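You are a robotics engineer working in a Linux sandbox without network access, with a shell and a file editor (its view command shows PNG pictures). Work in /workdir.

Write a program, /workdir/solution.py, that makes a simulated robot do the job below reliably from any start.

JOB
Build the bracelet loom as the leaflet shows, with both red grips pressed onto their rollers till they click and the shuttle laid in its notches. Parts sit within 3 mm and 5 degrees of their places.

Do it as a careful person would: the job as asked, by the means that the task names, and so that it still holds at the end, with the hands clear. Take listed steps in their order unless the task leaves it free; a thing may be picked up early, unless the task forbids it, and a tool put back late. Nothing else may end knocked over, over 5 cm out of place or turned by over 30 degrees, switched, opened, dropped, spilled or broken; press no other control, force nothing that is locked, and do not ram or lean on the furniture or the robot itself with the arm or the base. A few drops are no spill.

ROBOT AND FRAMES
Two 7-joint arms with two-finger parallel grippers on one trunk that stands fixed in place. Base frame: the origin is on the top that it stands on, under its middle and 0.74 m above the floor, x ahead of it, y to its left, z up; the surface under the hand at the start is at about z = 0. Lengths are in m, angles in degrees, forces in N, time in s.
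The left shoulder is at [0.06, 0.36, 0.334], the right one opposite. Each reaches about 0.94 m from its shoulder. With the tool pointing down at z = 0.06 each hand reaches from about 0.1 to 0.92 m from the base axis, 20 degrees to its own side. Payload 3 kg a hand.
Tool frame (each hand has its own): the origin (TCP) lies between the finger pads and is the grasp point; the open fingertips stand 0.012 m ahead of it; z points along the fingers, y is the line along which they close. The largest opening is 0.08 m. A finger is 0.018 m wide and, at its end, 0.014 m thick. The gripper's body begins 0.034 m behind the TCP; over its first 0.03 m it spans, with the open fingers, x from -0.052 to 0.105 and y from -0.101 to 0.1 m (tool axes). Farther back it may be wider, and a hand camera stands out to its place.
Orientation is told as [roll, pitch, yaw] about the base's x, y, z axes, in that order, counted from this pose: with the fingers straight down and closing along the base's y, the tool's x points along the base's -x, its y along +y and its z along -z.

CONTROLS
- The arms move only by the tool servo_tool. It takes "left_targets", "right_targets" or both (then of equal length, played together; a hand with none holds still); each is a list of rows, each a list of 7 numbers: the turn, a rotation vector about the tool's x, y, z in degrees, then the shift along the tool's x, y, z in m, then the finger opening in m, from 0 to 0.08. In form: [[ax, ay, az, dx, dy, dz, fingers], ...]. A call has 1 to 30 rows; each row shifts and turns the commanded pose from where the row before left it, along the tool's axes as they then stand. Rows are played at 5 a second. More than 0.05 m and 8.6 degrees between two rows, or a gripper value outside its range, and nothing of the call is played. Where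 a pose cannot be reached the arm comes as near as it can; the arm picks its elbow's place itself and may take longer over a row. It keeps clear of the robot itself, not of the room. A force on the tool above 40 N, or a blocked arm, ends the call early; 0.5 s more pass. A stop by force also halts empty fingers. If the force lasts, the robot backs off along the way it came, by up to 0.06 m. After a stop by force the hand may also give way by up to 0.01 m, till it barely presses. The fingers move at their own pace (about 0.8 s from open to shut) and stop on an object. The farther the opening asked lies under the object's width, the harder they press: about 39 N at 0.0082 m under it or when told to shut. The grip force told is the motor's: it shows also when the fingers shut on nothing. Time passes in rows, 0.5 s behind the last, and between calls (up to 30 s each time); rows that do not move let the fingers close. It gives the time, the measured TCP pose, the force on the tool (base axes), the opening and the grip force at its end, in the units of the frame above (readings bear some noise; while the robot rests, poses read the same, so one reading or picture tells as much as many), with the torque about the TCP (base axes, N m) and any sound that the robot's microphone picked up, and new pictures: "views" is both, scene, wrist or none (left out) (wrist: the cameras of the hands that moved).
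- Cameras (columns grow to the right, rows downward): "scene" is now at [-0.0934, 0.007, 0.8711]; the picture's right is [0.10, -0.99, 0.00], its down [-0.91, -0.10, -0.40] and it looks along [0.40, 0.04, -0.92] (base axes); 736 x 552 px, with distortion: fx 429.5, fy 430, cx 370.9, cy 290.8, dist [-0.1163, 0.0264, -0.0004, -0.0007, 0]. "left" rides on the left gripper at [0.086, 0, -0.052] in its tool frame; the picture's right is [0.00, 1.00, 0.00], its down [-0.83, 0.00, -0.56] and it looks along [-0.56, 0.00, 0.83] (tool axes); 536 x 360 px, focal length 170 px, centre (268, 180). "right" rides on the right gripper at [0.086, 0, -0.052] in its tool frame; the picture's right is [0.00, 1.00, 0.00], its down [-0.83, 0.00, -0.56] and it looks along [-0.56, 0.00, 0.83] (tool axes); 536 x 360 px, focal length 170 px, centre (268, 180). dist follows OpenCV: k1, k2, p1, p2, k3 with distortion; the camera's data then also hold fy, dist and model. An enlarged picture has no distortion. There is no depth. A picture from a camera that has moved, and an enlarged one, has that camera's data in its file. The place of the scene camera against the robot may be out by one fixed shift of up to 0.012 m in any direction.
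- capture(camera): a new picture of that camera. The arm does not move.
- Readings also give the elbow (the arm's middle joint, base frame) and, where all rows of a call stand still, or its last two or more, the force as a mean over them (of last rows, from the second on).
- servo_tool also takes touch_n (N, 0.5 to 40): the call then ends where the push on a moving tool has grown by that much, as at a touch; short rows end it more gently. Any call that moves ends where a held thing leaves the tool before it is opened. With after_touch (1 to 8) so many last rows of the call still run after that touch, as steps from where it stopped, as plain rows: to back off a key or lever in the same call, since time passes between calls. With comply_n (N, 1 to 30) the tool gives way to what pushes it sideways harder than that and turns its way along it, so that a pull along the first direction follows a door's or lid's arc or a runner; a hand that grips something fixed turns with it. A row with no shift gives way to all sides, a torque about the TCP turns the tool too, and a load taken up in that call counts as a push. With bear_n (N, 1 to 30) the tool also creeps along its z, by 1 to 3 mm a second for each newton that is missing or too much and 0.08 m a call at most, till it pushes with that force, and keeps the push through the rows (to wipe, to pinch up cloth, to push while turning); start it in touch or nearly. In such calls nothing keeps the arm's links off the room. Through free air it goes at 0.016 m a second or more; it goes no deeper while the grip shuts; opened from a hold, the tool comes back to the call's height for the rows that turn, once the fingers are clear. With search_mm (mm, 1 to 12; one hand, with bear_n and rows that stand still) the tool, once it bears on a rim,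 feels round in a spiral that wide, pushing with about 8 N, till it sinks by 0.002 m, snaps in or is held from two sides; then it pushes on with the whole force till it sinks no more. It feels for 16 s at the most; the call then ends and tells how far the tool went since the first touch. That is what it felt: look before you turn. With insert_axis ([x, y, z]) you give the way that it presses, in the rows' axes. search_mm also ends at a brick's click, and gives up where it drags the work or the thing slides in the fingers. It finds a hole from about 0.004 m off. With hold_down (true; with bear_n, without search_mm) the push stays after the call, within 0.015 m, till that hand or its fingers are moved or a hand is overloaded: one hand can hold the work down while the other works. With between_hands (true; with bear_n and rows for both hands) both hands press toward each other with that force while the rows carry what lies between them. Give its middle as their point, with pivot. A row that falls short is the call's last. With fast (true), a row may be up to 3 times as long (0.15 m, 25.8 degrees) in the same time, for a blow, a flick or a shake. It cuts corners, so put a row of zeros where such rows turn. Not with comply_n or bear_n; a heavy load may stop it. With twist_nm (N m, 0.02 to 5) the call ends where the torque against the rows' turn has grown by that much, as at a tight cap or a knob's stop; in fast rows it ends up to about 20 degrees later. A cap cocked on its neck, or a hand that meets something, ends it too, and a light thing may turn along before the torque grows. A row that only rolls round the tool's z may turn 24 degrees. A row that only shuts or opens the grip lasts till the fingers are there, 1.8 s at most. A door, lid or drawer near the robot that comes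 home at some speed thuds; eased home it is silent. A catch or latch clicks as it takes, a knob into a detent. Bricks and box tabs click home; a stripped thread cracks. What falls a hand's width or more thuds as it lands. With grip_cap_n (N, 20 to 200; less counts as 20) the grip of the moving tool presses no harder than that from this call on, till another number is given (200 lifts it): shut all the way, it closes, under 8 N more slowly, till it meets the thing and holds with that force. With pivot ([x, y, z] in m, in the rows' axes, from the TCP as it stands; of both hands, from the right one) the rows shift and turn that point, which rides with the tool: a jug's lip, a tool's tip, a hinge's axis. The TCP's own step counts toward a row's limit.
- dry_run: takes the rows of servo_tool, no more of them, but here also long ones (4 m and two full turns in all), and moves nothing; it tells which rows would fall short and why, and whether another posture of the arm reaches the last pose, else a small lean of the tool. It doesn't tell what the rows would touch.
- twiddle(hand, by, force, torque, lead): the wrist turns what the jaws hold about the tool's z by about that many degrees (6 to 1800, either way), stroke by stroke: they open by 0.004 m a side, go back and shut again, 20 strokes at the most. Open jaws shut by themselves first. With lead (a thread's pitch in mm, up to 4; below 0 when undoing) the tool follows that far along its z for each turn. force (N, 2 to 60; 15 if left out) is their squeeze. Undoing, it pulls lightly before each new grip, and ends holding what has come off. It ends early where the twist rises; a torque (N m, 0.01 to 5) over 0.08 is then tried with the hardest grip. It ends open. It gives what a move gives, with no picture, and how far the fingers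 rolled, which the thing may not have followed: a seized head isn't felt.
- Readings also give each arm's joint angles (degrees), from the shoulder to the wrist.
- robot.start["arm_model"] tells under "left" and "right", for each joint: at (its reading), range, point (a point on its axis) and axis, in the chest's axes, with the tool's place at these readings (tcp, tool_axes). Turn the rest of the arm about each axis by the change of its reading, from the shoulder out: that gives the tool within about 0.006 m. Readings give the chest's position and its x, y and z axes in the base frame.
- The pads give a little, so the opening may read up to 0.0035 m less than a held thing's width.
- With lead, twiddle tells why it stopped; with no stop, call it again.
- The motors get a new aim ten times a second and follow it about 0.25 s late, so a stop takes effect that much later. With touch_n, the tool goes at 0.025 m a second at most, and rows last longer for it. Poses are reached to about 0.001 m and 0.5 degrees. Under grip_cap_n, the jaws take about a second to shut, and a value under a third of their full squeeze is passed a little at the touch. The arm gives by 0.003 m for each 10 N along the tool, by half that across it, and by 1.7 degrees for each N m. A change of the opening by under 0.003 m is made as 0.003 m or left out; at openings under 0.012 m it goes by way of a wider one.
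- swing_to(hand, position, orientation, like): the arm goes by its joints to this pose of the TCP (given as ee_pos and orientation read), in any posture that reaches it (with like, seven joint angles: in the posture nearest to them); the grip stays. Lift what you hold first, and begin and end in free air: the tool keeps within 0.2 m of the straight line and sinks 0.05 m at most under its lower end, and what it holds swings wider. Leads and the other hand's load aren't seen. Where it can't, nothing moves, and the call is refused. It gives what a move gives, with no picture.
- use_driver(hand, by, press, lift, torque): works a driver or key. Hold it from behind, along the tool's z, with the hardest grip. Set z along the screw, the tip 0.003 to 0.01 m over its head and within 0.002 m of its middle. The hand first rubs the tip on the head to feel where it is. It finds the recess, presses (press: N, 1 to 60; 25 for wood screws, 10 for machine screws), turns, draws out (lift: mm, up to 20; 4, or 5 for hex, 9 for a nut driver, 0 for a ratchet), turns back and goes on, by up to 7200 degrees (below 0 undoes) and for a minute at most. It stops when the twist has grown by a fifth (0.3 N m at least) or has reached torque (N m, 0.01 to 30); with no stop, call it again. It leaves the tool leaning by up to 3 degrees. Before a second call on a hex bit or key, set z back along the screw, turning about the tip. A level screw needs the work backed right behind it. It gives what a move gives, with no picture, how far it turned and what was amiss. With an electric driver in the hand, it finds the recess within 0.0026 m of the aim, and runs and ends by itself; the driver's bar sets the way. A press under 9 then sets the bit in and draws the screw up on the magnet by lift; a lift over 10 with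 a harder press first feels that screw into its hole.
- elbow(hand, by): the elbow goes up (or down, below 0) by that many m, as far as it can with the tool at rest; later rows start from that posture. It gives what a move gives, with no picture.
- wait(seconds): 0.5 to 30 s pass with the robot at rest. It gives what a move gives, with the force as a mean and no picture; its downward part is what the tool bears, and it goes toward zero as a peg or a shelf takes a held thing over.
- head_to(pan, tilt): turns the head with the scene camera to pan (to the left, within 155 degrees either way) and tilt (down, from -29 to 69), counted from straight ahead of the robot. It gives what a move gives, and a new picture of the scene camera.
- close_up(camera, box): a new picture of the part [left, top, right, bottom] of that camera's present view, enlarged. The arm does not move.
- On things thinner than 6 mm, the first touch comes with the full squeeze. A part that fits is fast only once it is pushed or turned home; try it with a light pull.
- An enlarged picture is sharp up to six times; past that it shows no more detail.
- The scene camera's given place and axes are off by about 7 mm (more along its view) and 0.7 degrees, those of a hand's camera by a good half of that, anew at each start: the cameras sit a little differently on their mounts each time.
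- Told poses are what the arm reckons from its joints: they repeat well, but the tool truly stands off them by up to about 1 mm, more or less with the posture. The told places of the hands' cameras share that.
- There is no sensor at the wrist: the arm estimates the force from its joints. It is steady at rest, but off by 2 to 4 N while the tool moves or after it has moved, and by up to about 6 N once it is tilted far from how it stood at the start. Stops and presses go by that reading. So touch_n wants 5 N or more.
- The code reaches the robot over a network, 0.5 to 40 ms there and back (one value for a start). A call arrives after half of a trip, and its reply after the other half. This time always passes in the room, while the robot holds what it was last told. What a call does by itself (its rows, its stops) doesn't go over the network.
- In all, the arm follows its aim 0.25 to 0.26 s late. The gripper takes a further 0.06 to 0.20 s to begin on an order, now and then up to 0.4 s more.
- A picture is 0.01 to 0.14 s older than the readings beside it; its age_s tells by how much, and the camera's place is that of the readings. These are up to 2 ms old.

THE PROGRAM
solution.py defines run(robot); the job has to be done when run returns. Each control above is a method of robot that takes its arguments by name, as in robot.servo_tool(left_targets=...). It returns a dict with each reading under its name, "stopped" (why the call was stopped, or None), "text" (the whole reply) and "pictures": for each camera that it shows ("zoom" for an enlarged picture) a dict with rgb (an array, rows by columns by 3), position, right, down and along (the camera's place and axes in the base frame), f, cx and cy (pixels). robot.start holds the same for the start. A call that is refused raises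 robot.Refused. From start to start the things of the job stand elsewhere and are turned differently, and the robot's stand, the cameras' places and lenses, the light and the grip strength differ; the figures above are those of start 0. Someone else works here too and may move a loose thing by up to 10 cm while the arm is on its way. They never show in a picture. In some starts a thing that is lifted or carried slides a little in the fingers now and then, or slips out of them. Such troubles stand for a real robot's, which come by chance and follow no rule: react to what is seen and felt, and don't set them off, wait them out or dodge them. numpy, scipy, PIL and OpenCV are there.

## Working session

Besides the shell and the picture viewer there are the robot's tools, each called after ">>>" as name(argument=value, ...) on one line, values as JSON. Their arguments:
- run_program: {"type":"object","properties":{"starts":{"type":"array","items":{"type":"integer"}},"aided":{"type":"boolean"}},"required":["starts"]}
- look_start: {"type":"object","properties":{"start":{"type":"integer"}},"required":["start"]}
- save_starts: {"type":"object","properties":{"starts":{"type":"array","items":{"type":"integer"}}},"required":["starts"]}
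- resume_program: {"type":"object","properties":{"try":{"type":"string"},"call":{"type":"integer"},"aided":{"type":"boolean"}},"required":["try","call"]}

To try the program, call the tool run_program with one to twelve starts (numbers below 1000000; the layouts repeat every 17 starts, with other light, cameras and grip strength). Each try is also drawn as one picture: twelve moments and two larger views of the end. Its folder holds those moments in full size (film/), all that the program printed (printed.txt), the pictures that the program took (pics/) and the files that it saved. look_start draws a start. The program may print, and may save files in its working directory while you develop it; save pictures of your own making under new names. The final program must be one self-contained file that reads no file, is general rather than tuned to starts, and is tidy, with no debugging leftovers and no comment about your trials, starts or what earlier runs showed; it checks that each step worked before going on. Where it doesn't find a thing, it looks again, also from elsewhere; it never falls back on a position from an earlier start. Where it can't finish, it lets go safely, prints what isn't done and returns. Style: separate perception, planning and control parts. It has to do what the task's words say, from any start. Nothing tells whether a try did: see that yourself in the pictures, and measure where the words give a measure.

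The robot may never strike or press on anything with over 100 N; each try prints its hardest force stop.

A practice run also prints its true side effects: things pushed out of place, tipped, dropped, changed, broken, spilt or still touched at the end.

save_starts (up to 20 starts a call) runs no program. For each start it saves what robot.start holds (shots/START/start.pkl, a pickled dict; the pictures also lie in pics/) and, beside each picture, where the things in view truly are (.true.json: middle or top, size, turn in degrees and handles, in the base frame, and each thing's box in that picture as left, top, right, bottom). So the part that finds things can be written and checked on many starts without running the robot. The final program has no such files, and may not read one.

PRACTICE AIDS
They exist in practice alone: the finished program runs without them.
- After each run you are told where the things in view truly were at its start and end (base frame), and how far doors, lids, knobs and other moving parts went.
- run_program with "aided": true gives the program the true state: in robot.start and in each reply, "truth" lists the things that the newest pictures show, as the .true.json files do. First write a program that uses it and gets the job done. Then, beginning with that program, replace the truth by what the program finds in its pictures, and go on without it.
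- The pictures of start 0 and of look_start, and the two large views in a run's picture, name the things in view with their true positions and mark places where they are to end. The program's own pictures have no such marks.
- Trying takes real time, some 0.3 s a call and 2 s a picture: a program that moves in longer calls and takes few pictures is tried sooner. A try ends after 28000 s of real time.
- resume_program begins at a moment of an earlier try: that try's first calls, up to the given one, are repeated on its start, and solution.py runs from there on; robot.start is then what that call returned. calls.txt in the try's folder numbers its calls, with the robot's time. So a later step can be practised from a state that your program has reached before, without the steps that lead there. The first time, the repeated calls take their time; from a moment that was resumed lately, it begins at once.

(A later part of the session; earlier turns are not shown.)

```bash
cd /workdir; ls; ls dev runs; wc -l dev/*.py; cat mk.sh; cat dev/p0_geometry.py
```

```text
dev
emb.py
mk.sh
mont.py
pics
runs
shots
solution.py
start0
dev:
ck.py
common.py
e1.py
e2.py
e3.py
e4.py
e5.py
e6.py
e7.py
lib0.py
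offline.py
p0_geometry.py
p1_models.py
p1b_robot.py
p2_perception.py
p2b_world.py
p3_planning.py
p4_control.py
p5_job.py
t_cal.py
t_cal2.py
t_cal3.py
t_col2.py
t_colour.py
t_id.py
t_leaf.py
t_plan.py
t_rect.py
t_search.py
t_walk.py
zdebug.py

runs:
002_start8
003_start0
004_start0
005_start0
006_start0
007_start18
007_start20
007_start21
007_start25
007_start26
007_start29
007_start30
007_start31
008_start20
009_start20
010_start20
011_start20
012_start0
012_start1
012_start2
012_start3
012_start5
012_start8
013_start20
014_start20
     3 dev/ck.py
    35 dev/common.py
    36 dev/e1.py
    48 dev/e2.py
    19 dev/e3.py
    17 dev/e4.py
     9 dev/e5.py
    18 dev/e6.py
    23 dev/e7.py
    48 dev/lib0.py
    14 dev/offline.py
   168 dev/p0_geometry.py
   167 dev/p1_models.py
    98 dev/p1b_robot.py
   406 dev/p2_perception.py
    95 dev/p2b_world.py
   340 dev/p3_planning.py
   262 dev/p4_control.py
    59 dev/p5_job.py
    36 dev/t_cal.py
    14 dev/t_cal2.py
    21 dev/t_cal3.py
    28 dev/t_col2.py
    23 dev/t_colour.py
    35 dev/t_id.py
     5 dev/t_leaf.py
    29 dev/t_plan.py
    26 dev/t_rect.py
    23 dev/t_search.py
    19 dev/t_walk.py
    59 dev/zdebug.py
  2183 total
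#!/bin/bash
# mk.sh [extra files]: dev build
cd /workdir; cat $(python -c "import glob;print(' '.join(sorted(glob.glob('dev/p[0-9]*.py'))))") "$@" > solution.py; python -c "import ast;ast.parse(open('solution.py').read())"; wc -l solution.py
"""Builds the bracelet loom with two arms.

The file has six parts: geometry, the models of the kit and the robot, perception, planning,
control, and the job itself. Lengths are in metres, angles in degrees unless a name says
otherwise, and poses are 4 x 4 matrices.
"""
import itertools
from dataclasses import dataclass, field

import cv2
import numpy as np
from scipy.ndimage import gaussian_filter1d
from scipy.sparse.csgraph import dijkstra
from scipy.spatial import ConvexHull
from scipy.spatial.transform import Rotation

# ======================================================================================
# Geometry
# ======================================================================================

MM = 0.001
UP = np.array([0.0, 0.0, 1.0])


def shift(x=0.0, y=0.0, z=0.0):
    pose = np.eye(4)
    pose[:3, 3] = x, y, z
    return pose


def turn(axis, degrees):
    i, j = {"x": (1, 2), "y": (2, 0), "z": (0, 1)}[axis]
    cos, sin = np.cos(np.radians(degrees)), np.sin(np.radians(degrees))
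    pose = np.eye(4)
    pose[i, i], pose[i, j], pose[j, i], pose[j, j] = cos, -sin, sin, cos
    return pose


def make_pose(rotation, position):
    pose = np.eye(4)
    pose[:3, :3], pose[:3, 3] = rotation, position
    return pose


def inverse(pose):
    return make_pose(pose[:3, :3].T, -pose[:3, :3].T @ pose[:3, 3])


def apply(pose, points):
    return np.asarray(points) @ pose[:3, :3].T + pose[:3, 3]


def moved(pose, offset):
    """The pose shifted by an offset that is given in the outer frame."""
    return make_pose(pose[:3, :3], pose[:3, 3] + offset)


def from_twist(twist):
    return make_pose(Rotation.from_rotvec(twist[3:]).as_matrix(), twist[:3])


def to_twist(pose):
    """Shift and rotation vector (radians) of a pose."""
    return np.r_[pose[:3, 3], Rotation.from_matrix(pose[:3, :3]).as_rotvec()]


def separation(a, b):
    """Distance and angle between two poses."""
    twist = to_twist(inverse(a) @ b)
    return np.linalg.norm(twist[:3]), np.degrees(np.linalg.norm(twist[3:]))


def between(a, b, share):
    return a @ from_twist(to_twist(inverse(a) @ b) * share)


def unit(vectors):
    return vectors / np.maximum(np.linalg.norm(vectors, axis=-1, keepdims=True), 1e-12)


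def dot(a, b):
    return np.sum(a * b, axis=-1)


def heading(vector):
    return np.degrees(np.arctan2(vector[1], vector[0]))


def box(xs, ys, zs):
    """Corners of a box whose spans are given in millimetres."""
    return np.array(list(itertools.product(xs, ys, zs))) * MM


def plate(outline, thickness):
    """Corners of a convex outline in x and z, extruded along y; in millimetres."""
    return np.array([(x, y, z) for x, z in outline for y in (-thickness / 2, thickness / 2)]) * MM


def lathe(rings, corners, phase=0.0):
    """Corners of a convex solid round the x axis from (x, radius) rings; in millimetres."""
    angles = (np.arange(corners) + phase) * 2 * np.pi / corners
    return np.array([(x, r * np.cos(a), r * np.sin(a)) for x, r in rings for a in angles]) * MM


class Shape:
    """A solid made of convex pieces, each a pair of corners and colour name."""

    SPACING = 1.5 * MM

    def __init__(self, pieces, bevel=0.0):
        self.pieces = [corners for corners, _ in pieces]
        self.colours = [colour for _, colour in pieces]
        self.bevel = bevel
        self.corners = np.vstack(self.pieces)
        self.low, self.high = self.corners.min(axis=0), self.corners.max(axis=0)
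        self.middle = (self.low + self.high) / 2
        self.radius = np.linalg.norm(self.corners, axis=1).max()
        self.planes = [self._planes_of(corners) for corners in self.pieces]
        self._sample_edges()

    @staticmethod
    def _planes_of(corners):
        planes = ConvexHull(corners).equations
        return planes[np.unique(planes.round(5) + 0.0, axis=0, return_index=True)[1]]

    def _sample_edges(self):
        """Points along the outer edges, with the direction and the two face normals at each."""
        rows = []
        for index, (corners, planes) in enumerate(zip(self.pieces, self.planes)):
            on_face = np.abs(corners @ planes[:, :3].T + planes[:, 3]) < 1e-7
            for i, j in itertools.combinations(range(len(planes)), 2):
                ends = corners[on_face[:, i] & on_face[:, j]]
                if len(ends) < 2:
                    continue
                along = unit(np.cross(planes[i, :3], planes[j, :3]))
                start, length = ends[np.argmin(ends @ along)], np.ptp(ends @ along)
                count = max(1, round(length / self.SPACING))
                for k in range(count):
                    point = start + along * length * (k + 0.5) / count
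                    rows.append([*point, *along, *planes[i, :3], *planes[j, :3], index])
        rows = np.array(rows)
        point, along, first, second = (rows[:, k:k + 3] for k in (0, 3, 6, 9))
        outer = np.ones(len(rows), bool)
        for normal, onward in ((first, np.cross(along, first)), (second, np.cross(second, along))):
            outer &= self.distance(point + 0.2 * MM * onward - 0.005 * MM * normal) > 0
        self.edge_points, self.edge_directions = point[outer], along[outer]
        self.edge_normals = first[outer], second[outer]
        self.edge_colours = np.array(self.colours)[rows[outer, 12].astype(int)]
        probes = np.vstack([self.corners, self.edge_points])
        self.probes = probes[np.unique((probes / (4 * MM)).round(), axis=0, return_index=True)[1]]

    def distance(self, points):
        """A lower bound of the distance from each point to the solid; negative inside."""
        return np.min([(points @ p[:, :3].T + p[:, 3]).max(axis=-1) for p in self.planes], axis=0)

    def hides(self, eye, points):
        """Tells for each point whether the solid lies between it and the eye."""
        rays = points - eye
        hidden = np.zeros(len(points), bool)
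        near = np.flatnonzero(np.linalg.norm(np.cross(unit(rays), eye), axis=1) < self.radius)
        for planes in self.planes if len(near) else ():
            slope = rays[near] @ planes[:, :3].T
            slope[np.abs(slope) < 1e-12] = 1e-12
            crossing = -(planes[:, :3] @ eye + planes[:, 3] + 0.05 * MM) / slope
            enters = np.where(slope < 0, crossing, 0).max(axis=1).clip(min=0)
            leaves = np.where(slope > 0, crossing, 1).min(axis=1).clip(max=1)
            hidden[near] |= enters < leaves
        return hidden
```

```bash
cd /workdir; cat dev/p1_models.py dev/p1b_robot.py
```

```text
# ======================================================================================
# Models: the kit, the loom that the leaflet shows, and the robot
# ======================================================================================

BASE_TOP = 22
SIDE_Y = 45
SIDE_TOP = 56
TENON_X, TENON_DEPTH = 80, 12
AXLE_RADIUS, AXLE_TIP, AXLE_TAIL = 5, 68, -53
# The cuts in a side's upper edge, in millimetres: middle, width and height of the floor.
ROLLER_CUTS = ((-105, 11, 30), (105, 11, 30))
COMB_CUTS = ((-65, 7, 44), (65, 7, 44))
HEDDLE_CUT = (-18, 9, 38)
SHUTTLE_CUT = (25, 25.5, 49)


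def base_shape():
    inner, outer, half = SIDE_Y - 6.1, SIDE_Y + 6.1, 15.1
    heights = (9, BASE_TOP)
    pieces = [box((-140, 140), (-66, 66), (0, 9))]
    pieces += [box((-140, 140), ys, heights) for ys in ((-66, -outer), (-inner, inner), (outer, 66))]
    pieces += [box(xs, ys, heights) for ys in ((-outer, -inner), (inner, outer)) for xs in (
        (-140, -TENON_X - half), (half - TENON_X, TENON_X - half), (TENON_X + half, 140))]
    return Shape([(piece, "brown") for piece in pieces], bevel=0.5 * MM)


def side_shape():
    cuts = sorted([*ROLLER_CUTS, *COMB_CUTS, HEDDLE_CUT, SHUTTLE_CUT])
    walls = [-130, *(x + sign * width / 2 for x, width, _ in cuts for sign in (-1, 1)), 130]
    pieces = [box((-130, 130), (-6, 6), (0, 30))]
    pieces += [box((x - width / 2, x + width / 2), (-6, 6), (30, floor))
               for x, width, floor in cuts if floor > 30]
    for left, right in zip(walls[::2], walls[1::2]):
        a, b = (4 if abs(wall) == 130 else 1.3 for wall in (left, right))
        pieces.append(plate([(left, 30), (right, 30), (left, SIDE_TOP - a), (left + a, SIDE_TOP),
                             (right - b, SIDE_TOP), (right, SIDE_TOP - b)], 12))
    for x in (-TENON_X, TENON_X):
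        pieces.append(plate([(x + sign * half, z) for sign in (-1, 1)
                             for half, z in ((15, 0), (15, -9), (13.5, -TENON_DEPTH))], 12))
    return Shape([(piece, "wood") for piece in pieces], bevel=0.5 * MM)


def roller_shape():
    drum = lathe([(-38, 12), (-36, 14), (36, 14), (38, 12)], 8, phase=0.5)
    long_end = lathe([(38, AXLE_RADIUS), (AXLE_TIP - 2, AXLE_RADIUS), (AXLE_TIP, 3.6)], 16)
    short_end = lathe([(AXLE_TAIL, AXLE_RADIUS), (-38, AXLE_RADIUS)], 16)
    return Shape([(drum, "wood"), (long_end, "steel"), (short_end, "steel")])


def grip_shape():
    """The bore opens toward +x; the origin lies in the middle of the ribbed ring."""
    core = lathe([(-14, 12), (-11, 15), (7, 15)], 24)
    rib = np.vstack([box((-7, 7), (-3.4, 3.4), (14.5,)), box((-7, 7), (-0.8, 0.8), (16.7,))])
    ribs = [apply(turn("x", angle), rib) for angle in range(0, 360, 30)]
    bore_rim = lathe([(7, AXLE_RADIUS), (7.1, AXLE_RADIUS)], 16)
    return Shape([(piece, "red") for piece in [core, *ribs]] + [(bore_rim, "any")])


def comb_shape():
    pieces = [box((-62, 62), (-3, 3), (8, 28)), box((-35, 35), (-3, 3), (28, 32)),
              plate([(s * x, z) for s in (-1, 1) for x, z in ((38.4, 8), (38.4, 1.5), (37, 0))], 6)]
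    hook = ((51.6, 8), (51.6, 3), (54.5, 0), (58.5, 0), (62, 3.5), (62, 8))
    pieces += [plate([(sign * x, z) for x, z in hook], 6) for sign in (-1, 1)]
    return Shape([(piece, "teal") for piece in pieces], bevel=0.3 * MM)


def heddle_shape():
    pieces = [box((-37, 37), (-4, 4), (0, 72)), box((-60, -37), (-4, 4), (30, 52)),
              box((37, 60), (-4, 4), (30, 52))]
    return Shape([(piece, "white") for piece in pieces], bevel=0.5 * MM)


def shuttle_shape():
    prong = ((31, 0), (65, 0), (75, 7), (75, 12), (31, 12))
    pieces = [(np.array([(sx * x, sy * y, z) for x, y in prong for z in (-2.5, 2.5)]) * MM, "wood")
              for sx in (-1, 1) for sy in (-1, 1)]
    yarn = lathe([(-31, 12.5), (31, 12.5)], 16) * (1, 1, 8.6 / 12.5)
    return Shape(pieces + [(yarn, "pink")])


def leaflet_shape():
    """A leaning board with a white margin; the origin is the middle of its foot."""
    margin = [box((-210, 210), (0, 2), zs) for zs in ((0, 8), (289, 297))]
    margin += [box(xs, (0, 2), (8, 289)) for xs in ((-210, -202), (202, 210))]
    pieces = [(piece, "white") for piece in margin] + [(box((-202, 202), (0, 2), (8, 289)), "any")]
    return Shape([(apply(turn("x", -27), piece), colour) for piece, colour in pieces])


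@dataclass
class Pinch:
    """A way to hold a part: the tool's pose on it, the width there and how much it is disliked."""
    pose: np.ndarray
    width: float
    cost: float


def pinches(xs, zs, width, roll=0, y=0):
    """Pinches on a grid in millimetres; the first x and the first z are the best."""
    return [Pinch(shift(x * MM, y * MM, z * MM) @ turn("x", roll), width * MM,
                  abs(x) / 25 + abs(z - zs[0]) / 8) for x in xs for z in zs]


def edge_pinches(xs, z, width, thickness):
    """Pinches from edge to edge, for a plate that lies on either face."""
    return [pinch for sign in (-1, 1)
            for pinch in pinches(xs, (z,), width, roll=90, y=sign * (15 - thickness / 2))]


@dataclass(eq=False)
class Kind:
    """A kind of part, with the turns that leave it alike, its ways to lie and to be held."""
    name: str
    shape: Shape
    colour: str
    twins: list
    lies: list
    pinches: list = field(default_factory=list)
    rest: Shape = None


def turns(axis, count):
    return [turn(axis, 360 * k / count) for k in range(count)]


def lying(height, axis="x", degrees=0):
    return shift(z=height * MM) @ turn(axis, degrees)


LEAFLET = Kind("leaflet", leaflet_shape(), "white", turns("z", 1), [lying(0)])
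BASE = Kind("base", base_shape(), "brown", turns("z", 2), [lying(0)])
SIDE = Kind("side", side_shape(), "wood", turns("z", 1),
            [lying(18), lying(6, "x", 90), lying(6, "x", -90)],
            pinches((0, -42, 49), (36, 46), 12) + edge_pinches((0, -42, 49), 28, 56, 12),
            rest=Shape([(box((-107, 107), (-23, 23), (-18, -12)), "any"),
                        (box((-107, 107), (-13, 13), (-12, 10)), "any")]))
ROLLER = Kind("roller", roller_shape(), "wood", turns("x", 8), [lying(13)],
              pinches((0, -15, 15), (2.5,), 26))
GRIP = Kind("grip", grip_shape(), "red", turns("x", 12),
            [lying(7, "y", 90), lying(14, "y", -90), lying(16.4)],
            pinches((-8.5, -3, 2), (0,), 33))
COMB = Kind("comb", comb_shape(), "teal", turns("z", 2), [lying(6), lying(3, "x", 90)],
            pinches((0, -24, 24), (28, 33, 37), 6) + edge_pinches((0, -24, 24), 16, 32, 6),
            rest=Shape([(box((-35, 35), (-25, 25), (-6, 0)), "any"),
                        (box((-35, 35), (-9, 9), (0, 12)), "any")]))
HEDDLE = Kind("heddle", heddle_shape(), "white", turns("z", 2), [lying(6), lying(4, "x", 90)],
              pinches((0, -24, 24), (66,), 8) + edge_pinches((-50, 50), 41, 22, 8), rest=COMB.rest)
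SHUTTLE = Kind("shuttle", shuttle_shape(), "pink",
               [a @ b for a in turns("z", 2) for b in turns("x", 2)], [lying(8.6)],
               pinches((0, -15, 15), (7, 10), 25))
KIT = ((SHUTTLE, 1), (SIDE, 2), (ROLLER, 2), (GRIP, 2), (COMB, 2), (HEDDLE, 1))
UNSURVEYED = Shape([(box((0, 700), (-800, 800), (0, 80)), "any")])


def seat(cut, height):
    """A place across the loom, over a cut's floor; x points to the loom's front, which is -y."""
    x, _, floor = cut
    return shift(x * MM, 0, (BASE_TOP + floor + height) * MM) @ turn("z", -90)


SIDE_SEATS = [shift(0, sign * SIDE_Y * MM, BASE_TOP * MM) for sign in (1, -1)]
ROLLER_SEATS = [seat(cut, AXLE_RADIUS) for cut in ROLLER_CUTS]
GRIP_ON_ROLLER = shift(x=60 * MM) @ turn("z", 180)
COMB_SEATS = [seat(cut, -8) for cut in COMB_CUTS]
HEDDLE_SEAT = seat(HEDDLE_CUT, -30)
SHUTTLE_SEAT = seat(SHUTTLE_CUT, 2.5)


HANDS = ("left", "right")
OTHER = {"left": "right", "right": "left"}
FINGERS_DOWN = turn("y", 180)
WIDEST = 0.08
SHOULDERS = {"left": np.array([0.06, 0.36, 0.334]), "right": np.array([0.06, -0.36, 0.334])}
JOINT_SIGNS = {"left": np.array([-1, 1, -1, 1, -1, 1, -1]), "right": np.ones(7)}
JOINT_LOW = np.array([-164, -99, -164, 6, -164, -10, -209])
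JOINT_HIGH = np.array([164, 99, 164, 174, 164, 179, 119])
UPPER_ARM = np.array([0.0825, 0, 0.316])
FOREARM = np.array([-0.0825, 0, 0.384])
WRIST = np.array([-0.088, 0, 0.207])
HAND_CAMERA = shift(0.086, 0, -0.052) @ turn("y", -34.3) @ turn("z", 90)

FINGER = Shape([(piece, "any") for piece in (
    np.vstack([box((-9, 9), (0, 14), (-8, 8.5)), box((-5.5, 5.5), (0, 14), (12,))]),
    np.vstack([box((-9, 9), (7, 15), (-8,)), box((-10.5, 10.5), (13, 26), (-24,))]),
    box((-10.5, 10.5), (12, 26), (-38, -24)))])
PALM = Shape([(piece, "any") for piece in (
    np.vstack([box((-17, 17), (-96, 96), (-37.5,)), box((-22, 22), (-103, 103), (-44, -85)),
               box((-32, 32), (-30, 30), (-55, -100))]),
    box((-52, -28), (-18, 18), (-82, -44)))])
CAMERA_BODY = Shape([(apply(HAND_CAMERA, box((-15, 15), (-13, 13), (-25, 1))), "any"),
                     (plate([(30, -100), (30, -88), (90, -62), (90, -76)], 12), "any")])
TRUNK = Shape([(box((-100, 20), (-55, 55), (0, 70)), "any"),
               (box((-120, 65), (-30, 30), (70, 125)), "any"),
               (box((-100, 10), (-25, 25), (125, 900)), "any")])
# Balls that fill the arm's links: the joint that carries one, its place there and its radius.
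ARM_BALLS = (
    (-1, (-0.04, 0, -0.28), 0.11), (-1, (0, 0, -0.2), 0.07), (-1, (0, 0, -0.14), 0.07),
    (-1, (0, 0, -0.07), 0.08), (1, (0, 0.065, 0), 0.07), (1, (0, -0.065, 0), 0.07),
    (1, (0, 0, 0.08), 0.08), (1, (0, 0, 0.16), 0.065), (2, (0.02, 0, 0.24), 0.07),
    (3, (0, 0.05, 0), 0.065), (3, (0, -0.05, 0), 0.065), (3, (-0.07, 0, 0.08), 0.065),
    (4, (0, 0, -0.22), 0.06), (4, (0, 0, -0.14), 0.065), (4, (0, 0, -0.07), 0.065),
    (4, (0, 0.06, 0), 0.06), (4, (0, -0.06, 0), 0.06), (5, (0, 0, 0), 0.055),
    (5, (-0.088, 0, -0.04), 0.055), (5, (-0.088, 0, 0.02), 0.05), (5, (-0.088, 0, 0.07), 0.05),
    (6, (0, 0.065, -0.115), 0.035), (6, (0, -0.065, -0.115), 0.035))
BALL_RADII = np.array([radius for _, _, radius in ARM_BALLS])
STAND_BALLS, ELBOW_BALLS, WRIST_BALLS = slice(0, 8), slice(8, None), slice(15, None)


def joint_frames(hand, joints):
    """The frame behind each joint; the last one is the tool's."""
    angles = JOINT_SIGNS[hand] * joints
    links = (SHOULDERS[hand], (0, 0, 0), (0, 0, 0), UPPER_ARM, FOREARM, (0, 0, 0), WRIST)
    frames, pose = [], np.eye(4)
    for link, axis, angle in zip(links, "zyzyzyz", angles):
        pose = pose @ shift(*link) @ turn(axis, angle)
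        frames.append(pose)
    return frames


def arm_balls(hand, frames):
    carriers = frames + [shift(*SHOULDERS[hand])]
    return np.array([apply(carriers[joint], place) for joint, place, _ in ARM_BALLS])


def finger_solids(tool, opening):
    return [(FINGER, tool @ turn("z", side) @ shift(y=opening / 2)) for side in (0, 180)]


def postures(hand, tool):
    """Joint angles that put the tool at a pose, for each value of the last joint on a grid."""
    def about(axis, radians):
        return Rotation.from_rotvec(np.outer(radians, np.eye(3)[axis])).as_matrix()

    signs = JOINT_SIGNS[hand]
    q7 = np.radians(np.tile(np.arange(JOINT_LOW[6], JOINT_HIGH[6], 2.0), 2)) * signs[6]
    wrist_axes = tool[:3, :3] @ about(2, -q7)
    shoulder = (SHOULDERS[hand] - tool[:3, 3]) @ wrist_axes + WRIST
    upper, fore = np.linalg.norm(UPPER_ARM), np.linalg.norm(FOREARM)
    bend = (dot(shoulder, shoulder) - upper ** 2 - fore ** 2) / (2 * upper * fore)
    q4 = np.arccos(bend.clip(-1, 1)) + np.arcsin(UPPER_ARM[0] / upper) - np.arcsin(FOREARM[0] / fore)
    from_forearm = -about(1, -q4) @ UPPER_ARM - FOREARM
    sin5 = -shoulder[:, 1] / from_forearm[:, 0]
    q5 = np.arcsin(sin5.clip(-1, 1))
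    q5[len(q5) // 2:] = np.pi - q5[len(q5) // 2:]
    q6 = (np.arctan2(from_forearm[:, 0] * np.cos(q5), from_forearm[:, 2])
          - np.arctan2(shoulder[:, 0], shoulder[:, 2]))
    axes = wrist_axes @ about(1, -q6) @ about(2, -q5) @ about(1, -q4)
    found = []
    for side in (1, -1):
        q1 = np.arctan2(side * axes[:, 1, 2], side * axes[:, 0, 2])
        q2 = side * np.arccos(axes[:, 2, 2].clip(-1, 1))
        q3 = np.arctan2(side * axes[:, 2, 1], -side * axes[:, 2, 0])
        joints = np.degrees(np.stack([q1, q2, q3, q4, q5, q6, q7], axis=1)) * signs
        joints = (joints - JOINT_LOW) % 360 + JOINT_LOW
        found.append(joints[(abs(bend) < 1) & (abs(sin5) < 1) & (joints < JOINT_HIGH).all(axis=1)])
    return np.vstack(found)


@dataclass
class RobotState:
    """Joint angles, tool pose and finger opening of each hand."""
    joints: dict
    tools: dict
    openings: dict
```

```bash
cd /workdir; cat dev/p2_perception.py dev/p2b_world.py
```

```text
# ======================================================================================
# Perception
# ======================================================================================

# A colour is a stroke in the plane of log(red/green) and log(blue/green), counted from the
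# table's colour: its two ends and its width.
COLOURS = {
    "wood": ((0.29, -0.35), (0.47, -0.70), 0.10),
    "brown": ((0.36, -0.20), (0.62, -0.55), 0.10),
    "red": ((0.62, -0.12), (1.25, -0.26), 0.15),
    "pink": ((0.55, 0.06), (0.75, 0.17), 0.14),
    "teal": ((-0.32, -0.03), (-0.85, -0.04), 0.18),
    "white": ((0.14, -0.16), (0.24, -0.29), 0.09),
    "steel": ((0.0, 0.0), (0.2, -0.15), 0.15),
    "any": ((0.0, 0.0), (0.1, 0.0), 10.0),
}
# How far a pose may be off before a fit: along its own x, y, z in mm, then round them in degrees.
ON_TABLE = (10, 10, 0.5, 0.05, 0.05, 5)
IN_HAND = (6, 0.5, 6, 0.2, 5, 0.4)
FREE = (10, 10, 10, 5, 5, 5)
HAND_MOUNT, SCENE_MOUNT = (5, 5, 5, 0.6, 0.6, 0.6), (6, 6, 8, 0.5, 0.5, 0.5)
ARM_PLAY = (0.5, 0.5, 0.5, 0.04, 0.04, 0.04)
# How far from its expected place an edge is looked for, round by round.
COARSE = (20 * MM, 12 * MM, 7 * MM)
FINE = (5 * MM, 2.5 * MM, 1.2 * MM, 0.8 * MM)


def ramp(value, start, end):
    """Runs from 0 at start to 1 at end."""
    return np.clip((value - start) / (end - start), 0, 1)


def chroma(rgb):
    logs = np.log(rgb.astype(np.float32) + 4)
    return logs[..., ::2] - logs[..., 1:2]


def table_chroma(rgb):
    """The table is the bluest large thing in view, which gives a camera's colour cast."""
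    values = chroma(cv2.GaussianBlur(rgb, (0, 0), 2)).reshape(-1, 2)
    blueness = values[:, 1] - values[:, 0]
    low, high = np.percentile(blueness, (82, 97))
    return np.median(values[(blueness >= low) & (blueness <= high)], axis=0)


class Frame:
    """A pose relative to a parent, which is another frame, a hand's name or None."""

    def __init__(self, local, parent=None):
        self.local, self.parent = local, parent

    def expected(self):
        """The local pose that a fit keeps near to."""
        return self.local

    def pose(self, tools=None):
        if self.parent is None:
            return self.local
        outer = tools[self.parent] if self.parent in HANDS else self.parent.pose(tools)
        return outer @ self.local

    def chain(self):
        return [self] + (self.parent.chain() if isinstance(self.parent, Frame) else [])


class Correction(Frame):
    """How a camera truly sits against its told pose."""

    def __init__(self):
        super().__init__(np.eye(4))

    def expected(self):
        return np.eye(4)


class Body(Frame):
    """A frame that carries a shape."""

    def __init__(self, shape, local=None, parent=None):
        super().__init__(local, parent)
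        self.shape = shape


def told_pose(picture, camera, state):
    """Where the robot reckons a camera to be."""
    if camera in HANDS:
        return state.tools[camera] @ HAND_CAMERA
    axes = np.array([picture["right"], picture["down"], picture["along"]]).T
    return make_pose(Rotation.from_matrix(axes).as_matrix(), picture["position"])


def window_round(picture, points):
    """The part of a camera's picture that holds points, which are given in the camera's frame."""
    flat = points[:, :2] / np.maximum(points[:, 2:], 0.01)
    if picture.get("dist") is not None:
        square = dot(flat, flat)[:, None].clip(max=2)
        flat = flat * (1 + picture["dist"][0] * square + picture["dist"][1] * square ** 2)
    size = np.array(picture["rgb"].shape[1::-1])
    pixels = (flat * picture["f"] + (picture["cx"], picture["cy"])).clip(0, size)
    half = size * np.clip((np.ptp(pixels, axis=0) / size).max(), 1 / 6, 1) / 2
    middle = ((pixels.min(axis=0) + pixels.max(axis=0)) / 2).clip(half, size - half)
    return np.r_[middle - half, middle + half].round().astype(int).tolist()


def padded(shape, pose, margin):
    """Corners of a box that holds a posed shape with a margin to spare."""
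    return apply(pose, box(*zip(shape.low - margin, shape.high + margin)) / MM)


class View:
    """A picture without distortion, with its camera and the robot's state at that moment."""

    def __init__(self, picture, camera, mount, cast, state):
        rgb = picture["rgb"]
        self.focal = picture["f"]
        self.centre = np.array([picture["cx"], picture["cy"]]) - 0.5
        if picture.get("dist") is not None:
            pinhole = np.diag([self.focal, self.focal, 1.0])
            pinhole[:2, 2] = self.centre
            lens = pinhole.copy()
            lens[1, 1] = picture["fy"]
            rgb = cv2.undistort(rgb, lens, np.asarray(picture["dist"], float), None, pinhole)
        self.image = cv2.GaussianBlur(rgb.astype(np.float32), (0, 0), 0.8)
        self.size = np.array(rgb.shape[1::-1])
        self.told = told_pose(picture, camera, state)
        self.mount, self.play, self.state = mount, Correction(), state
        self._chroma, self._likeness = chroma(self.image) - cast, {}
        self.covered = self._robot_mask()

    def pose(self):
        return self.told @ self.play.local @ self.mount.local

    def project(self, points):
        seen = apply(inverse(self.pose()), points)
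        return seen[..., :2] / np.maximum(seen[..., 2:], 1e-3) * self.focal + self.centre

    def scale(self, place):
        """Pixels to the metre at a place."""
        return self.focal / np.linalg.norm(place - self.pose()[:3, 3])

    def on_plane(self, pixels, height):
        """Where the rays through pixels meet a level plane."""
        camera, flat = self.pose(), (np.asarray(pixels) - self.centre) / self.focal
        rays = np.concatenate([flat, np.ones_like(flat[..., :1])], axis=-1) @ camera[:3, :3].T
        return camera[:3, 3] + rays * (height - camera[2, 3]) / np.minimum(rays[..., 2:], -1e-6)

    def likeness(self, colour):
        """How much each pixel looks like a colour, from 0 to 1."""
        if colour not in self._likeness:
            start, end, width = (np.float32(value) for value in COLOURS[colour])
            stroke, offset = end - start, self._chroma - start
            share = np.clip(offset @ stroke / (stroke @ stroke), 0, 1)
            miss = np.linalg.norm(offset - share[..., None] * stroke, axis=-1)
            self._likeness[colour] = ramp(miss, width, width / 2).astype(np.float32)
        return self._likeness[colour]

    def outline(self, corners):
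        return cv2.convexHull(self.project(corners).clip(-1e4, 1e4).astype(np.float32))[:, 0]

    def _robot_mask(self):
        """Pixels that show the robot rather than the table."""
        mask = np.zeros(self.size[::-1], np.uint8)
        to_camera = inverse(self.pose())
        for hand in HANDS:
            balls = arm_balls(hand, joint_frames(hand, self.state.joints[hand]))
            for ball, radius in zip(apply(to_camera, balls)[1:], BALL_RADII[1:]):
                if ball[2] > 1.5 * radius:
                    corners = apply(self.pose(), ball + radius * ROUND)
                    cv2.fillConvexPoly(mask, self.outline(corners).round().astype(np.int32), 1)
        return mask

    def gripper_solids(self):
        tools, openings = self.state.tools, self.state.openings
        return [solid for hand in HANDS
                for solid in [(PALM, tools[hand]), *finger_solids(tools[hand], openings[hand])]]


ROUND = unit(box((-1, 0, 1), (-1, 0, 1), (-1, 0, 1)))


class Edges:
    """The edges of a body that a view should show, and the evidence for them in the picture."""

    STEP = 0.75

    def __init__(self, view, body, others):
        self.view, self.body = view, body
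        shape, pose = body.shape, body.pose(view.state.tools)
        eye = view.pose()[:3, 3]
        sight = unit(apply(inverse(pose), eye) - shape.edge_points)
        first, second = shape.edge_normals
        facing = np.stack([dot(first, sight), dot(second, sight)])
        # A flat face that is seen at a grazing angle mirrors the room and has no colour of its own.
        rim = (facing - np.where(dot(first, second) < 0.3, 0.1, 0)).prod(axis=0) < 0
        crease = (facing.min(axis=0) > 0.15) & (dot(first, second) < 0.3)
        across = np.cross(shape.edge_directions, sight)
        chosen = (rim | crease) & (np.linalg.norm(across, axis=1) > 0.25)
        across = unit(across * np.sign(dot(across, first + second))[:, None])
        inset = (first + second) / (1 + dot(first, second))[:, None]
        points = shape.edge_points + rim[:, None] * shape.bevel * (across - inset)

        world = apply(pose, shape.edge_points)
        pixels = view.project(world)
        chosen &= ((pixels > 4) & (pixels < view.size - 5)).all(axis=1)
        index = np.flatnonzero(chosen)
        index = index[view.covered[tuple(pixels[index].round().astype(int).T[::-1])] == 0]
        solids = [(other.shape, other.pose(view.state.tools)) for other in others if other is not body]
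        for solid, place in [(shape, pose), *solids, *view.gripper_solids()]:
            local = inverse(place)
            index = index[~solid.hides(apply(local, eye), apply(local, world[index]))]
        self.points, self.across, self.rim = points[index], across[index], rim[index]
        self.directions, self.colours = shape.edge_directions[index], shape.edge_colours[index]

    def scan(self, reach):
        """Scores, along the normal of each edge point, how much the picture looks like that edge."""
        view, pose = self.view, self.body.pose(self.view.state.tools)
        self.world = apply(pose, self.points)
        self.seen = apply(inverse(view.pose()), self.world)
        self.scale = view.focal / np.maximum(self.seen[:, 2], 0.01)
        self.pixels = view.project(self.world)
        along = unit(view.project(apply(pose, self.points + MM * self.directions)) - self.pixels)
        outward = view.project(apply(pose, self.points + MM * self.across)) - self.pixels
        self.normals = unit(outward - along * dot(outward, along)[:, None])
        self.reach = np.clip(reach * self.scale, 2, 50)
        count = int(self.reach.max() / self.STEP) + 8
        self.offsets = np.arange(-count, count + 1) * self.STEP
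        grid = np.float32(self.pixels[:, None] + self.offsets[:, None] * self.normals[:, None])

        def sample(image):
            return cv2.remap(image, grid, None, cv2.INTER_LINEAR, borderMode=cv2.BORDER_REPLICATE)

        profile = sample(view.image)
        self.slope = np.linalg.norm(gaussian_filter1d(profile, 1.2, axis=1, order=1), axis=-1)
        contrast = self.slope / (gaussian_filter1d(profile.mean(axis=-1), 4, axis=1) + 40)
        likeness = np.zeros(grid.shape[:2], np.float32)
        for colour in np.unique(self.colours):
            likeness[self.colours == colour] = sample(view.likeness(colour))[self.colours == colour]
        likeness = gaussian_filter1d(likeness, 1.5, axis=1)
        inside, outside = np.roll(likeness, 5, axis=1), np.roll(likeness, -5, axis=1)
        plausible = inside * np.where(self.rim[:, None], 1 - 0.5 * outside, 0.5 * outside)
        peaks = (self.slope >= np.roll(self.slope, 1, 1)) & (self.slope > np.roll(self.slope, -1, 1))
        peaks &= np.abs(self.offsets) <= self.reach[:, None]
        self.scores = peaks * plausible * contrast ** 2 / (contrast ** 2 + 0.025 ** 2)

    def match(self, expected):
        """Offset in pixels and score of the best edge near an expected offset, for each point."""
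        nearness = np.exp(-2 * ((self.offsets - expected[:, None]) / self.reach[:, None]) ** 2)
        best = (self.scores * nearness).argmax(axis=1).clip(1, len(self.offsets) - 2)
        rows = np.arange(len(best))
        before, at, after = (self.slope[rows, best + k] for k in (-1, 0, 1))
        fine = 0.5 * (after - before) / np.maximum(2 * at - before - after, 1e-6)
        return self.offsets[best] + self.STEP * fine.clip(-1, 1), self.scores[rows, best]

    def jacobians(self):
        """How each point moves along its normal when one of the frames under it is moved."""
        view = self.view
        depth = -dot(self.normals, self.seen[:, :2] / self.seen[:, 2:])
        pull = np.c_[self.normals, depth] * self.scale[:, None]
        camera = -np.c_[pull, np.cross(self.seen, pull)]
        found = {view.mount: camera, view.play: camera}
        for frame in self.body.chain():
            pose = frame.pose(view.state.tools)
            local = pull @ view.pose()[:3, :3].T @ pose[:3, :3]
            found[frame] = np.c_[local, np.cross(apply(inverse(pose), self.world), local)]
        return found


def visible_edges(views, bodies, others):
    edges = [Edges(view, body, others) for view in views for body in bodies]
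    return [edge for edge in edges if len(edge.points) > 3]


def fit(views, bodies, spreads, others=(), reaches=FINE):
    """Adjusts frames until the edges of the bodies lie on the edges in the pictures.

    spreads tells for each frame to adjust how far it may be off; others may hide the bodies.
    """
    columns = {frame: slice(6 * k, 6 * k + 6) for k, frame in enumerate(spreads)}
    before = [inverse(frame.expected()) for frame in spreads]
    units = np.repeat([MM, np.radians(1)], 3)
    stiffness = np.concatenate([(np.array(spread) * units) ** -2.0 for spread in spreads.values()])
    for reach in reaches:
        terms = []
        for edges in visible_edges(views, bodies, others):
            edges.scan(reach)
            jacobian = np.zeros((len(edges.points), len(stiffness)))
            for frame, block in edges.jacobians().items():
                if frame in columns:
                    jacobian[:, columns[frame]] = block
            terms.append((edges, jacobian))
        drift = np.concatenate([to_twist(back @ frame.local) for back, frame in zip(before, spreads)])
        step = np.zeros(len(stiffness))
        for tolerance in (1.0, 0.6, 0.4, 0.3):
            normal, gradient = np.diag(stiffness), -stiffness * drift
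            for edges, jacobian in terms:
                expected = jacobian @ step
                offsets, scores = edges.match(expected)
                variance = 8 * (0.3 ** 2 + (0.12 * MM * edges.scale) ** 2)
                miss = (offsets - expected) / (tolerance * edges.reach)
                weighted = jacobian.T * (scores ** 2 / variance / (1 + miss ** 2) ** 2)
                normal, gradient = normal + weighted @ jacobian, gradient + weighted @ offsets
            step = np.linalg.solve(normal, gradient)
        for frame, column in columns.items():
            frame.local = frame.local @ from_twist(step[column])


def agreement(views, body, others=()):
    """The share of a body's visible edges that the pictures bear out, from 0 to 1."""
    found = total = 0.0
    for edges in visible_edges(views, [body], others):
        edges.scan(0.8 * MM)
        weights = np.where(edges.rim, 1, 0.5)
        found += ramp(edges.scores.max(axis=1) / weights, 0.1, 0.4) @ weights
        total += weights.sum()
    return found / (total + 4)


WORK_AREA = np.array([(0.0, -0.75), (0.66, 0.7)])


def silhouette(view, shape, pose, colour=None, corner=(0, 0), size=None):
    """Mask of a shape, or of its pieces of one colour, in a window of the picture."""
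    mask = np.zeros((view.size if size is None else size)[::-1], np.uint8)
    for corners, piece_colour in zip(shape.pieces, shape.colours):
        if colour in (None, piece_colour):
            outline = (view.outline(apply(pose, corners)) - corner) * 16
            cv2.fillConvexPoly(mask, outline.round().astype(np.int32), 1, shift=4)
    return mask


class ColourSearch:
    """Looks for a kind of part anywhere on the table by the patch of colour that it would show."""

    RING = 3

    def __init__(self, view, kind, known):
        self.view, self.kind = view, kind
        self.unseen = view.covered > 0
        solids = [(body.shape, body.pose(view.state.tools)) for body in known]
        for shape, pose in solids + view.gripper_solids():
            if apply(inverse(view.pose()) @ pose, shape.corners)[:, 2].min() > 0.01:
                self.unseen |= silhouette(view, shape, pose) > 0
        self.likeness = np.where(self.unseen, np.float32(0.2), view.likeness(kind.colour))

    def _scores(self, pose, slack):
        """How well the patch fits for each shift of up to slack pixels; 1 is perfect."""
        pixels = self.view.project(apply(pose, self.kind.shape.corners))
        corner = np.floor(pixels.min(axis=0)).astype(int) - self.RING - 2
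        size = np.ceil(pixels.max(axis=0)).astype(int) + self.RING + 3 - corner
        if (size > 2 * self.view.size).any():
            return np.zeros((2 * slack + 1, 2 * slack + 1), np.float32)
        patch = silhouette(self.view, self.kind.shape, pose, self.kind.colour, corner, size)
        whole = silhouette(self.view, self.kind.shape, pose, None, corner, size)
        ring = cv2.dilate(whole, None, iterations=self.RING + 1) - cv2.dilate(whole, None)
        inner = patch * cv2.blur(np.float32(patch), (3, 3)) ** 3
        kernel = np.float32(inner / max(inner.sum(), 1) - 0.7 * ring / max(ring.sum(), 1))
        window = cv2.warpAffine(self.likeness, np.c_[np.eye(2), slack - corner].astype(float),
                                tuple((size + 2 * slack).tolist()), flags=cv2.INTER_NEAREST,
                                borderValue=0.2)
        return cv2.matchTemplate(window, kernel, cv2.TM_CCORR)

    def slide(self, pose, slack):
        """The best score near a pose, and the pose shifted there."""
        _, score, _, place = cv2.minMaxLoc(self._scores(pose, slack))
        middle = apply(pose, self.kind.shape.middle)
        there = self.view.on_plane(self.view.project(middle) + place - slack, middle[2])
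        return score, moved(pose, there - middle)

    def is_gone(self, pose):
        """True if the place is in plain view and does not show the part."""
        patch = silhouette(self.view, self.kind.shape, pose, self.kind.colour) > 0
        return patch.any() and self.unseen[patch].mean() < 0.25 and self.slide(pose, 2)[0] < 0.3

    def _blobs(self):
        """Middle pixel and half size of each patch of the colour that lies in the work area."""
        _, _, stats, _ = cv2.connectedComponentsWithStats(np.uint8(self.likeness > 0.5))
        for left, top, width, height, area in stats[1:]:
            pixel = np.array([left + width / 2, top + height / 2])
            place = self.view.on_plane(pixel, 0.02)
            scale = self.view.scale(place)
            inside = (WORK_AREA[0] < place[:2]).all() and (place[:2] < WORK_AREA[1]).all()
            if inside and area > max(12, (0.25 * self.kind.shape.radius * scale) ** 2):
                yield pixel, min(60, max(width, height) // 2 + 2)

    def best_turn(self, pixel, slack, lie, yaws=range(0, 360, 10)):
        """Score and pose of the best match near a pixel, for one way to lie."""
        centre = self.kind.shape.middle
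        middle = apply(lie, centre)

        def placed(place, yaw):
            return shift(*place[:2]) @ turn("z", yaw) @ shift(*-middle[:2]) @ lie

        place = self.view.on_plane(pixel, middle[2])
        for narrower in (3, 1, 0):
            trials = [(*self.slide(placed(place, yaw), slack), yaw) for yaw in yaws]
            score, pose, yaw = max(trials, key=lambda trial: trial[0])
            place, yaws, slack = apply(pose, centre), yaw + narrower * np.arange(-2, 3), 4
        return score, pose

    def candidates(self, least=0.33):
        """Scores and poses of what may be the part, the likeliest first."""
        found = [self.best_turn(pixel, slack, lie)
                 for pixel, slack in self._blobs() for lie in self.kind.lies]
        return sorted((hit for hit in found if hit[0] > least), key=lambda hit: -hit[0])


class Part(Body):
    """A part of the kit: loose on the table, held in a hand, or seated in the loom."""

    def __init__(self, kind, local, parent=None):
        super().__init__(kind.shape, local, parent)
        self.kind = kind

    def rests(self):
        """The rest that the part is in: a plate can only stand on its edge if one holds it."""
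        stands = self.kind.rest and np.allclose(self.local[2], self.kind.lies[0][2], atol=0.01)
        return [Body(self.kind.rest, self.local, self.parent)] if stands else []


def levelled(pose):
    return shift(*pose[:2, 3]) @ turn("z", heading(pose[:3, 0]))


def half_turned(shape, pose):
    """The pose turned end for end about the upright through the shape's middle."""
    middle = shift(*apply(pose, shape.middle))
    return middle @ turn("z", 180) @ inverse(middle) @ pose


def nearest_twin(kind, pose, other):
    """Of the poses in which a part looks as it does at pose, the one that is nearest to other."""
    return min((pose @ twin for twin in kind.twins), key=lambda twin: separation(twin, other)[1])


def mismatch(kind, pose, other):
    return separation(nearest_twin(kind, pose, other), other)


class World:
    """What is known about the things on the table."""

    def __init__(self):
        self.base = None
        self.parts, self.rests, self.furniture = [], [], []
        self.holds = {hand: Frame(np.eye(4), hand) for hand in HANDS}

    def bodies(self, *without):
        everything = [self.base, *self.parts, *self.rests, *self.furniture]
        return [body for body in everything if body and body not in without]

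    def loose(self, kind=None):
        return [part for part in self.parts if part.parent is None and kind in (None, part.kind)]

    def seated(self, kind=None):
        return [part for part in self.parts if part.parent is self.base and kind in (None, part.kind)]

    def held(self, hand):
        return next((part for part in self.parts if part.parent is self.holds[hand]), None)

    def in_hand(self, hand):
        """The pose of the held part in the tool's frame."""
        return self.holds[hand].local @ self.held(hand).local

    def add(self, part):
        self.parts.append(part)
        self.rests += part.rests()

    def forget(self, part):
        self.parts.remove(part)

    def grab(self, hand, part, in_hand):
        self.holds[hand].local = np.eye(4)
        part.parent, part.local = self.holds[hand], in_hand

    def measure(self, views, spreads, reaches=FINE):
        """Fits frames to the views, as the first view's camera has them."""
        bodies = [body for body in self.bodies() if spreads.keys() & set(body.chain())]
        plays = {view.play: ARM_PLAY for view in views[1:]}
        fit(views, bodies, {**spreads, **plays}, self.bodies(), reaches)

    def try_lying(self, view, kind, pose, others):
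        """How well a part that lies about at a pose fits a view, and its fitted pose."""
        footing, eye = Frame(shift(*pose[:2, 3])), view.pose()[:3, 3]
        part = Part(kind, inverse(footing.local) @ pose, footing)
        others = others + part.rests()
        depth_error = 6 * np.linalg.norm(pose[:3, 3] - eye) ** 2
        fit([view], [part], {footing: (10, 10, 0.3 + depth_error, 0.05, 0.05, 5)}, others)
        sight = part.pose()[:3, 3] - eye
        place = levelled(moved(footing.local, -sight * footing.local[2, 3] / sight[2]))
        return agreement([view], part, others), place @ part.local

    def identify(self, view, kind, place, slack, others):
        """Score and pose of the best fit of a part that lies on the table near a place."""
        search, scale = ColourSearch(view, kind, others), view.scale(place)
        hits = [search.best_turn(view.project(place), int(slack * scale) + 2, lie) for lie in kind.lies]
        poses = [pose for score, pose in hits if score > max(hit[0] for hit in hits) - 0.2]
        poses += [search.slide(half_turned(kind.shape, pose), int(0.02 * scale))[1] for pose in poses
                  if mismatch(kind, pose, half_turned(kind.shape, pose))[1] > 1]
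        return max((self.try_lying(view, kind, pose, others) for pose in poses), key=lambda t: t[0])
```

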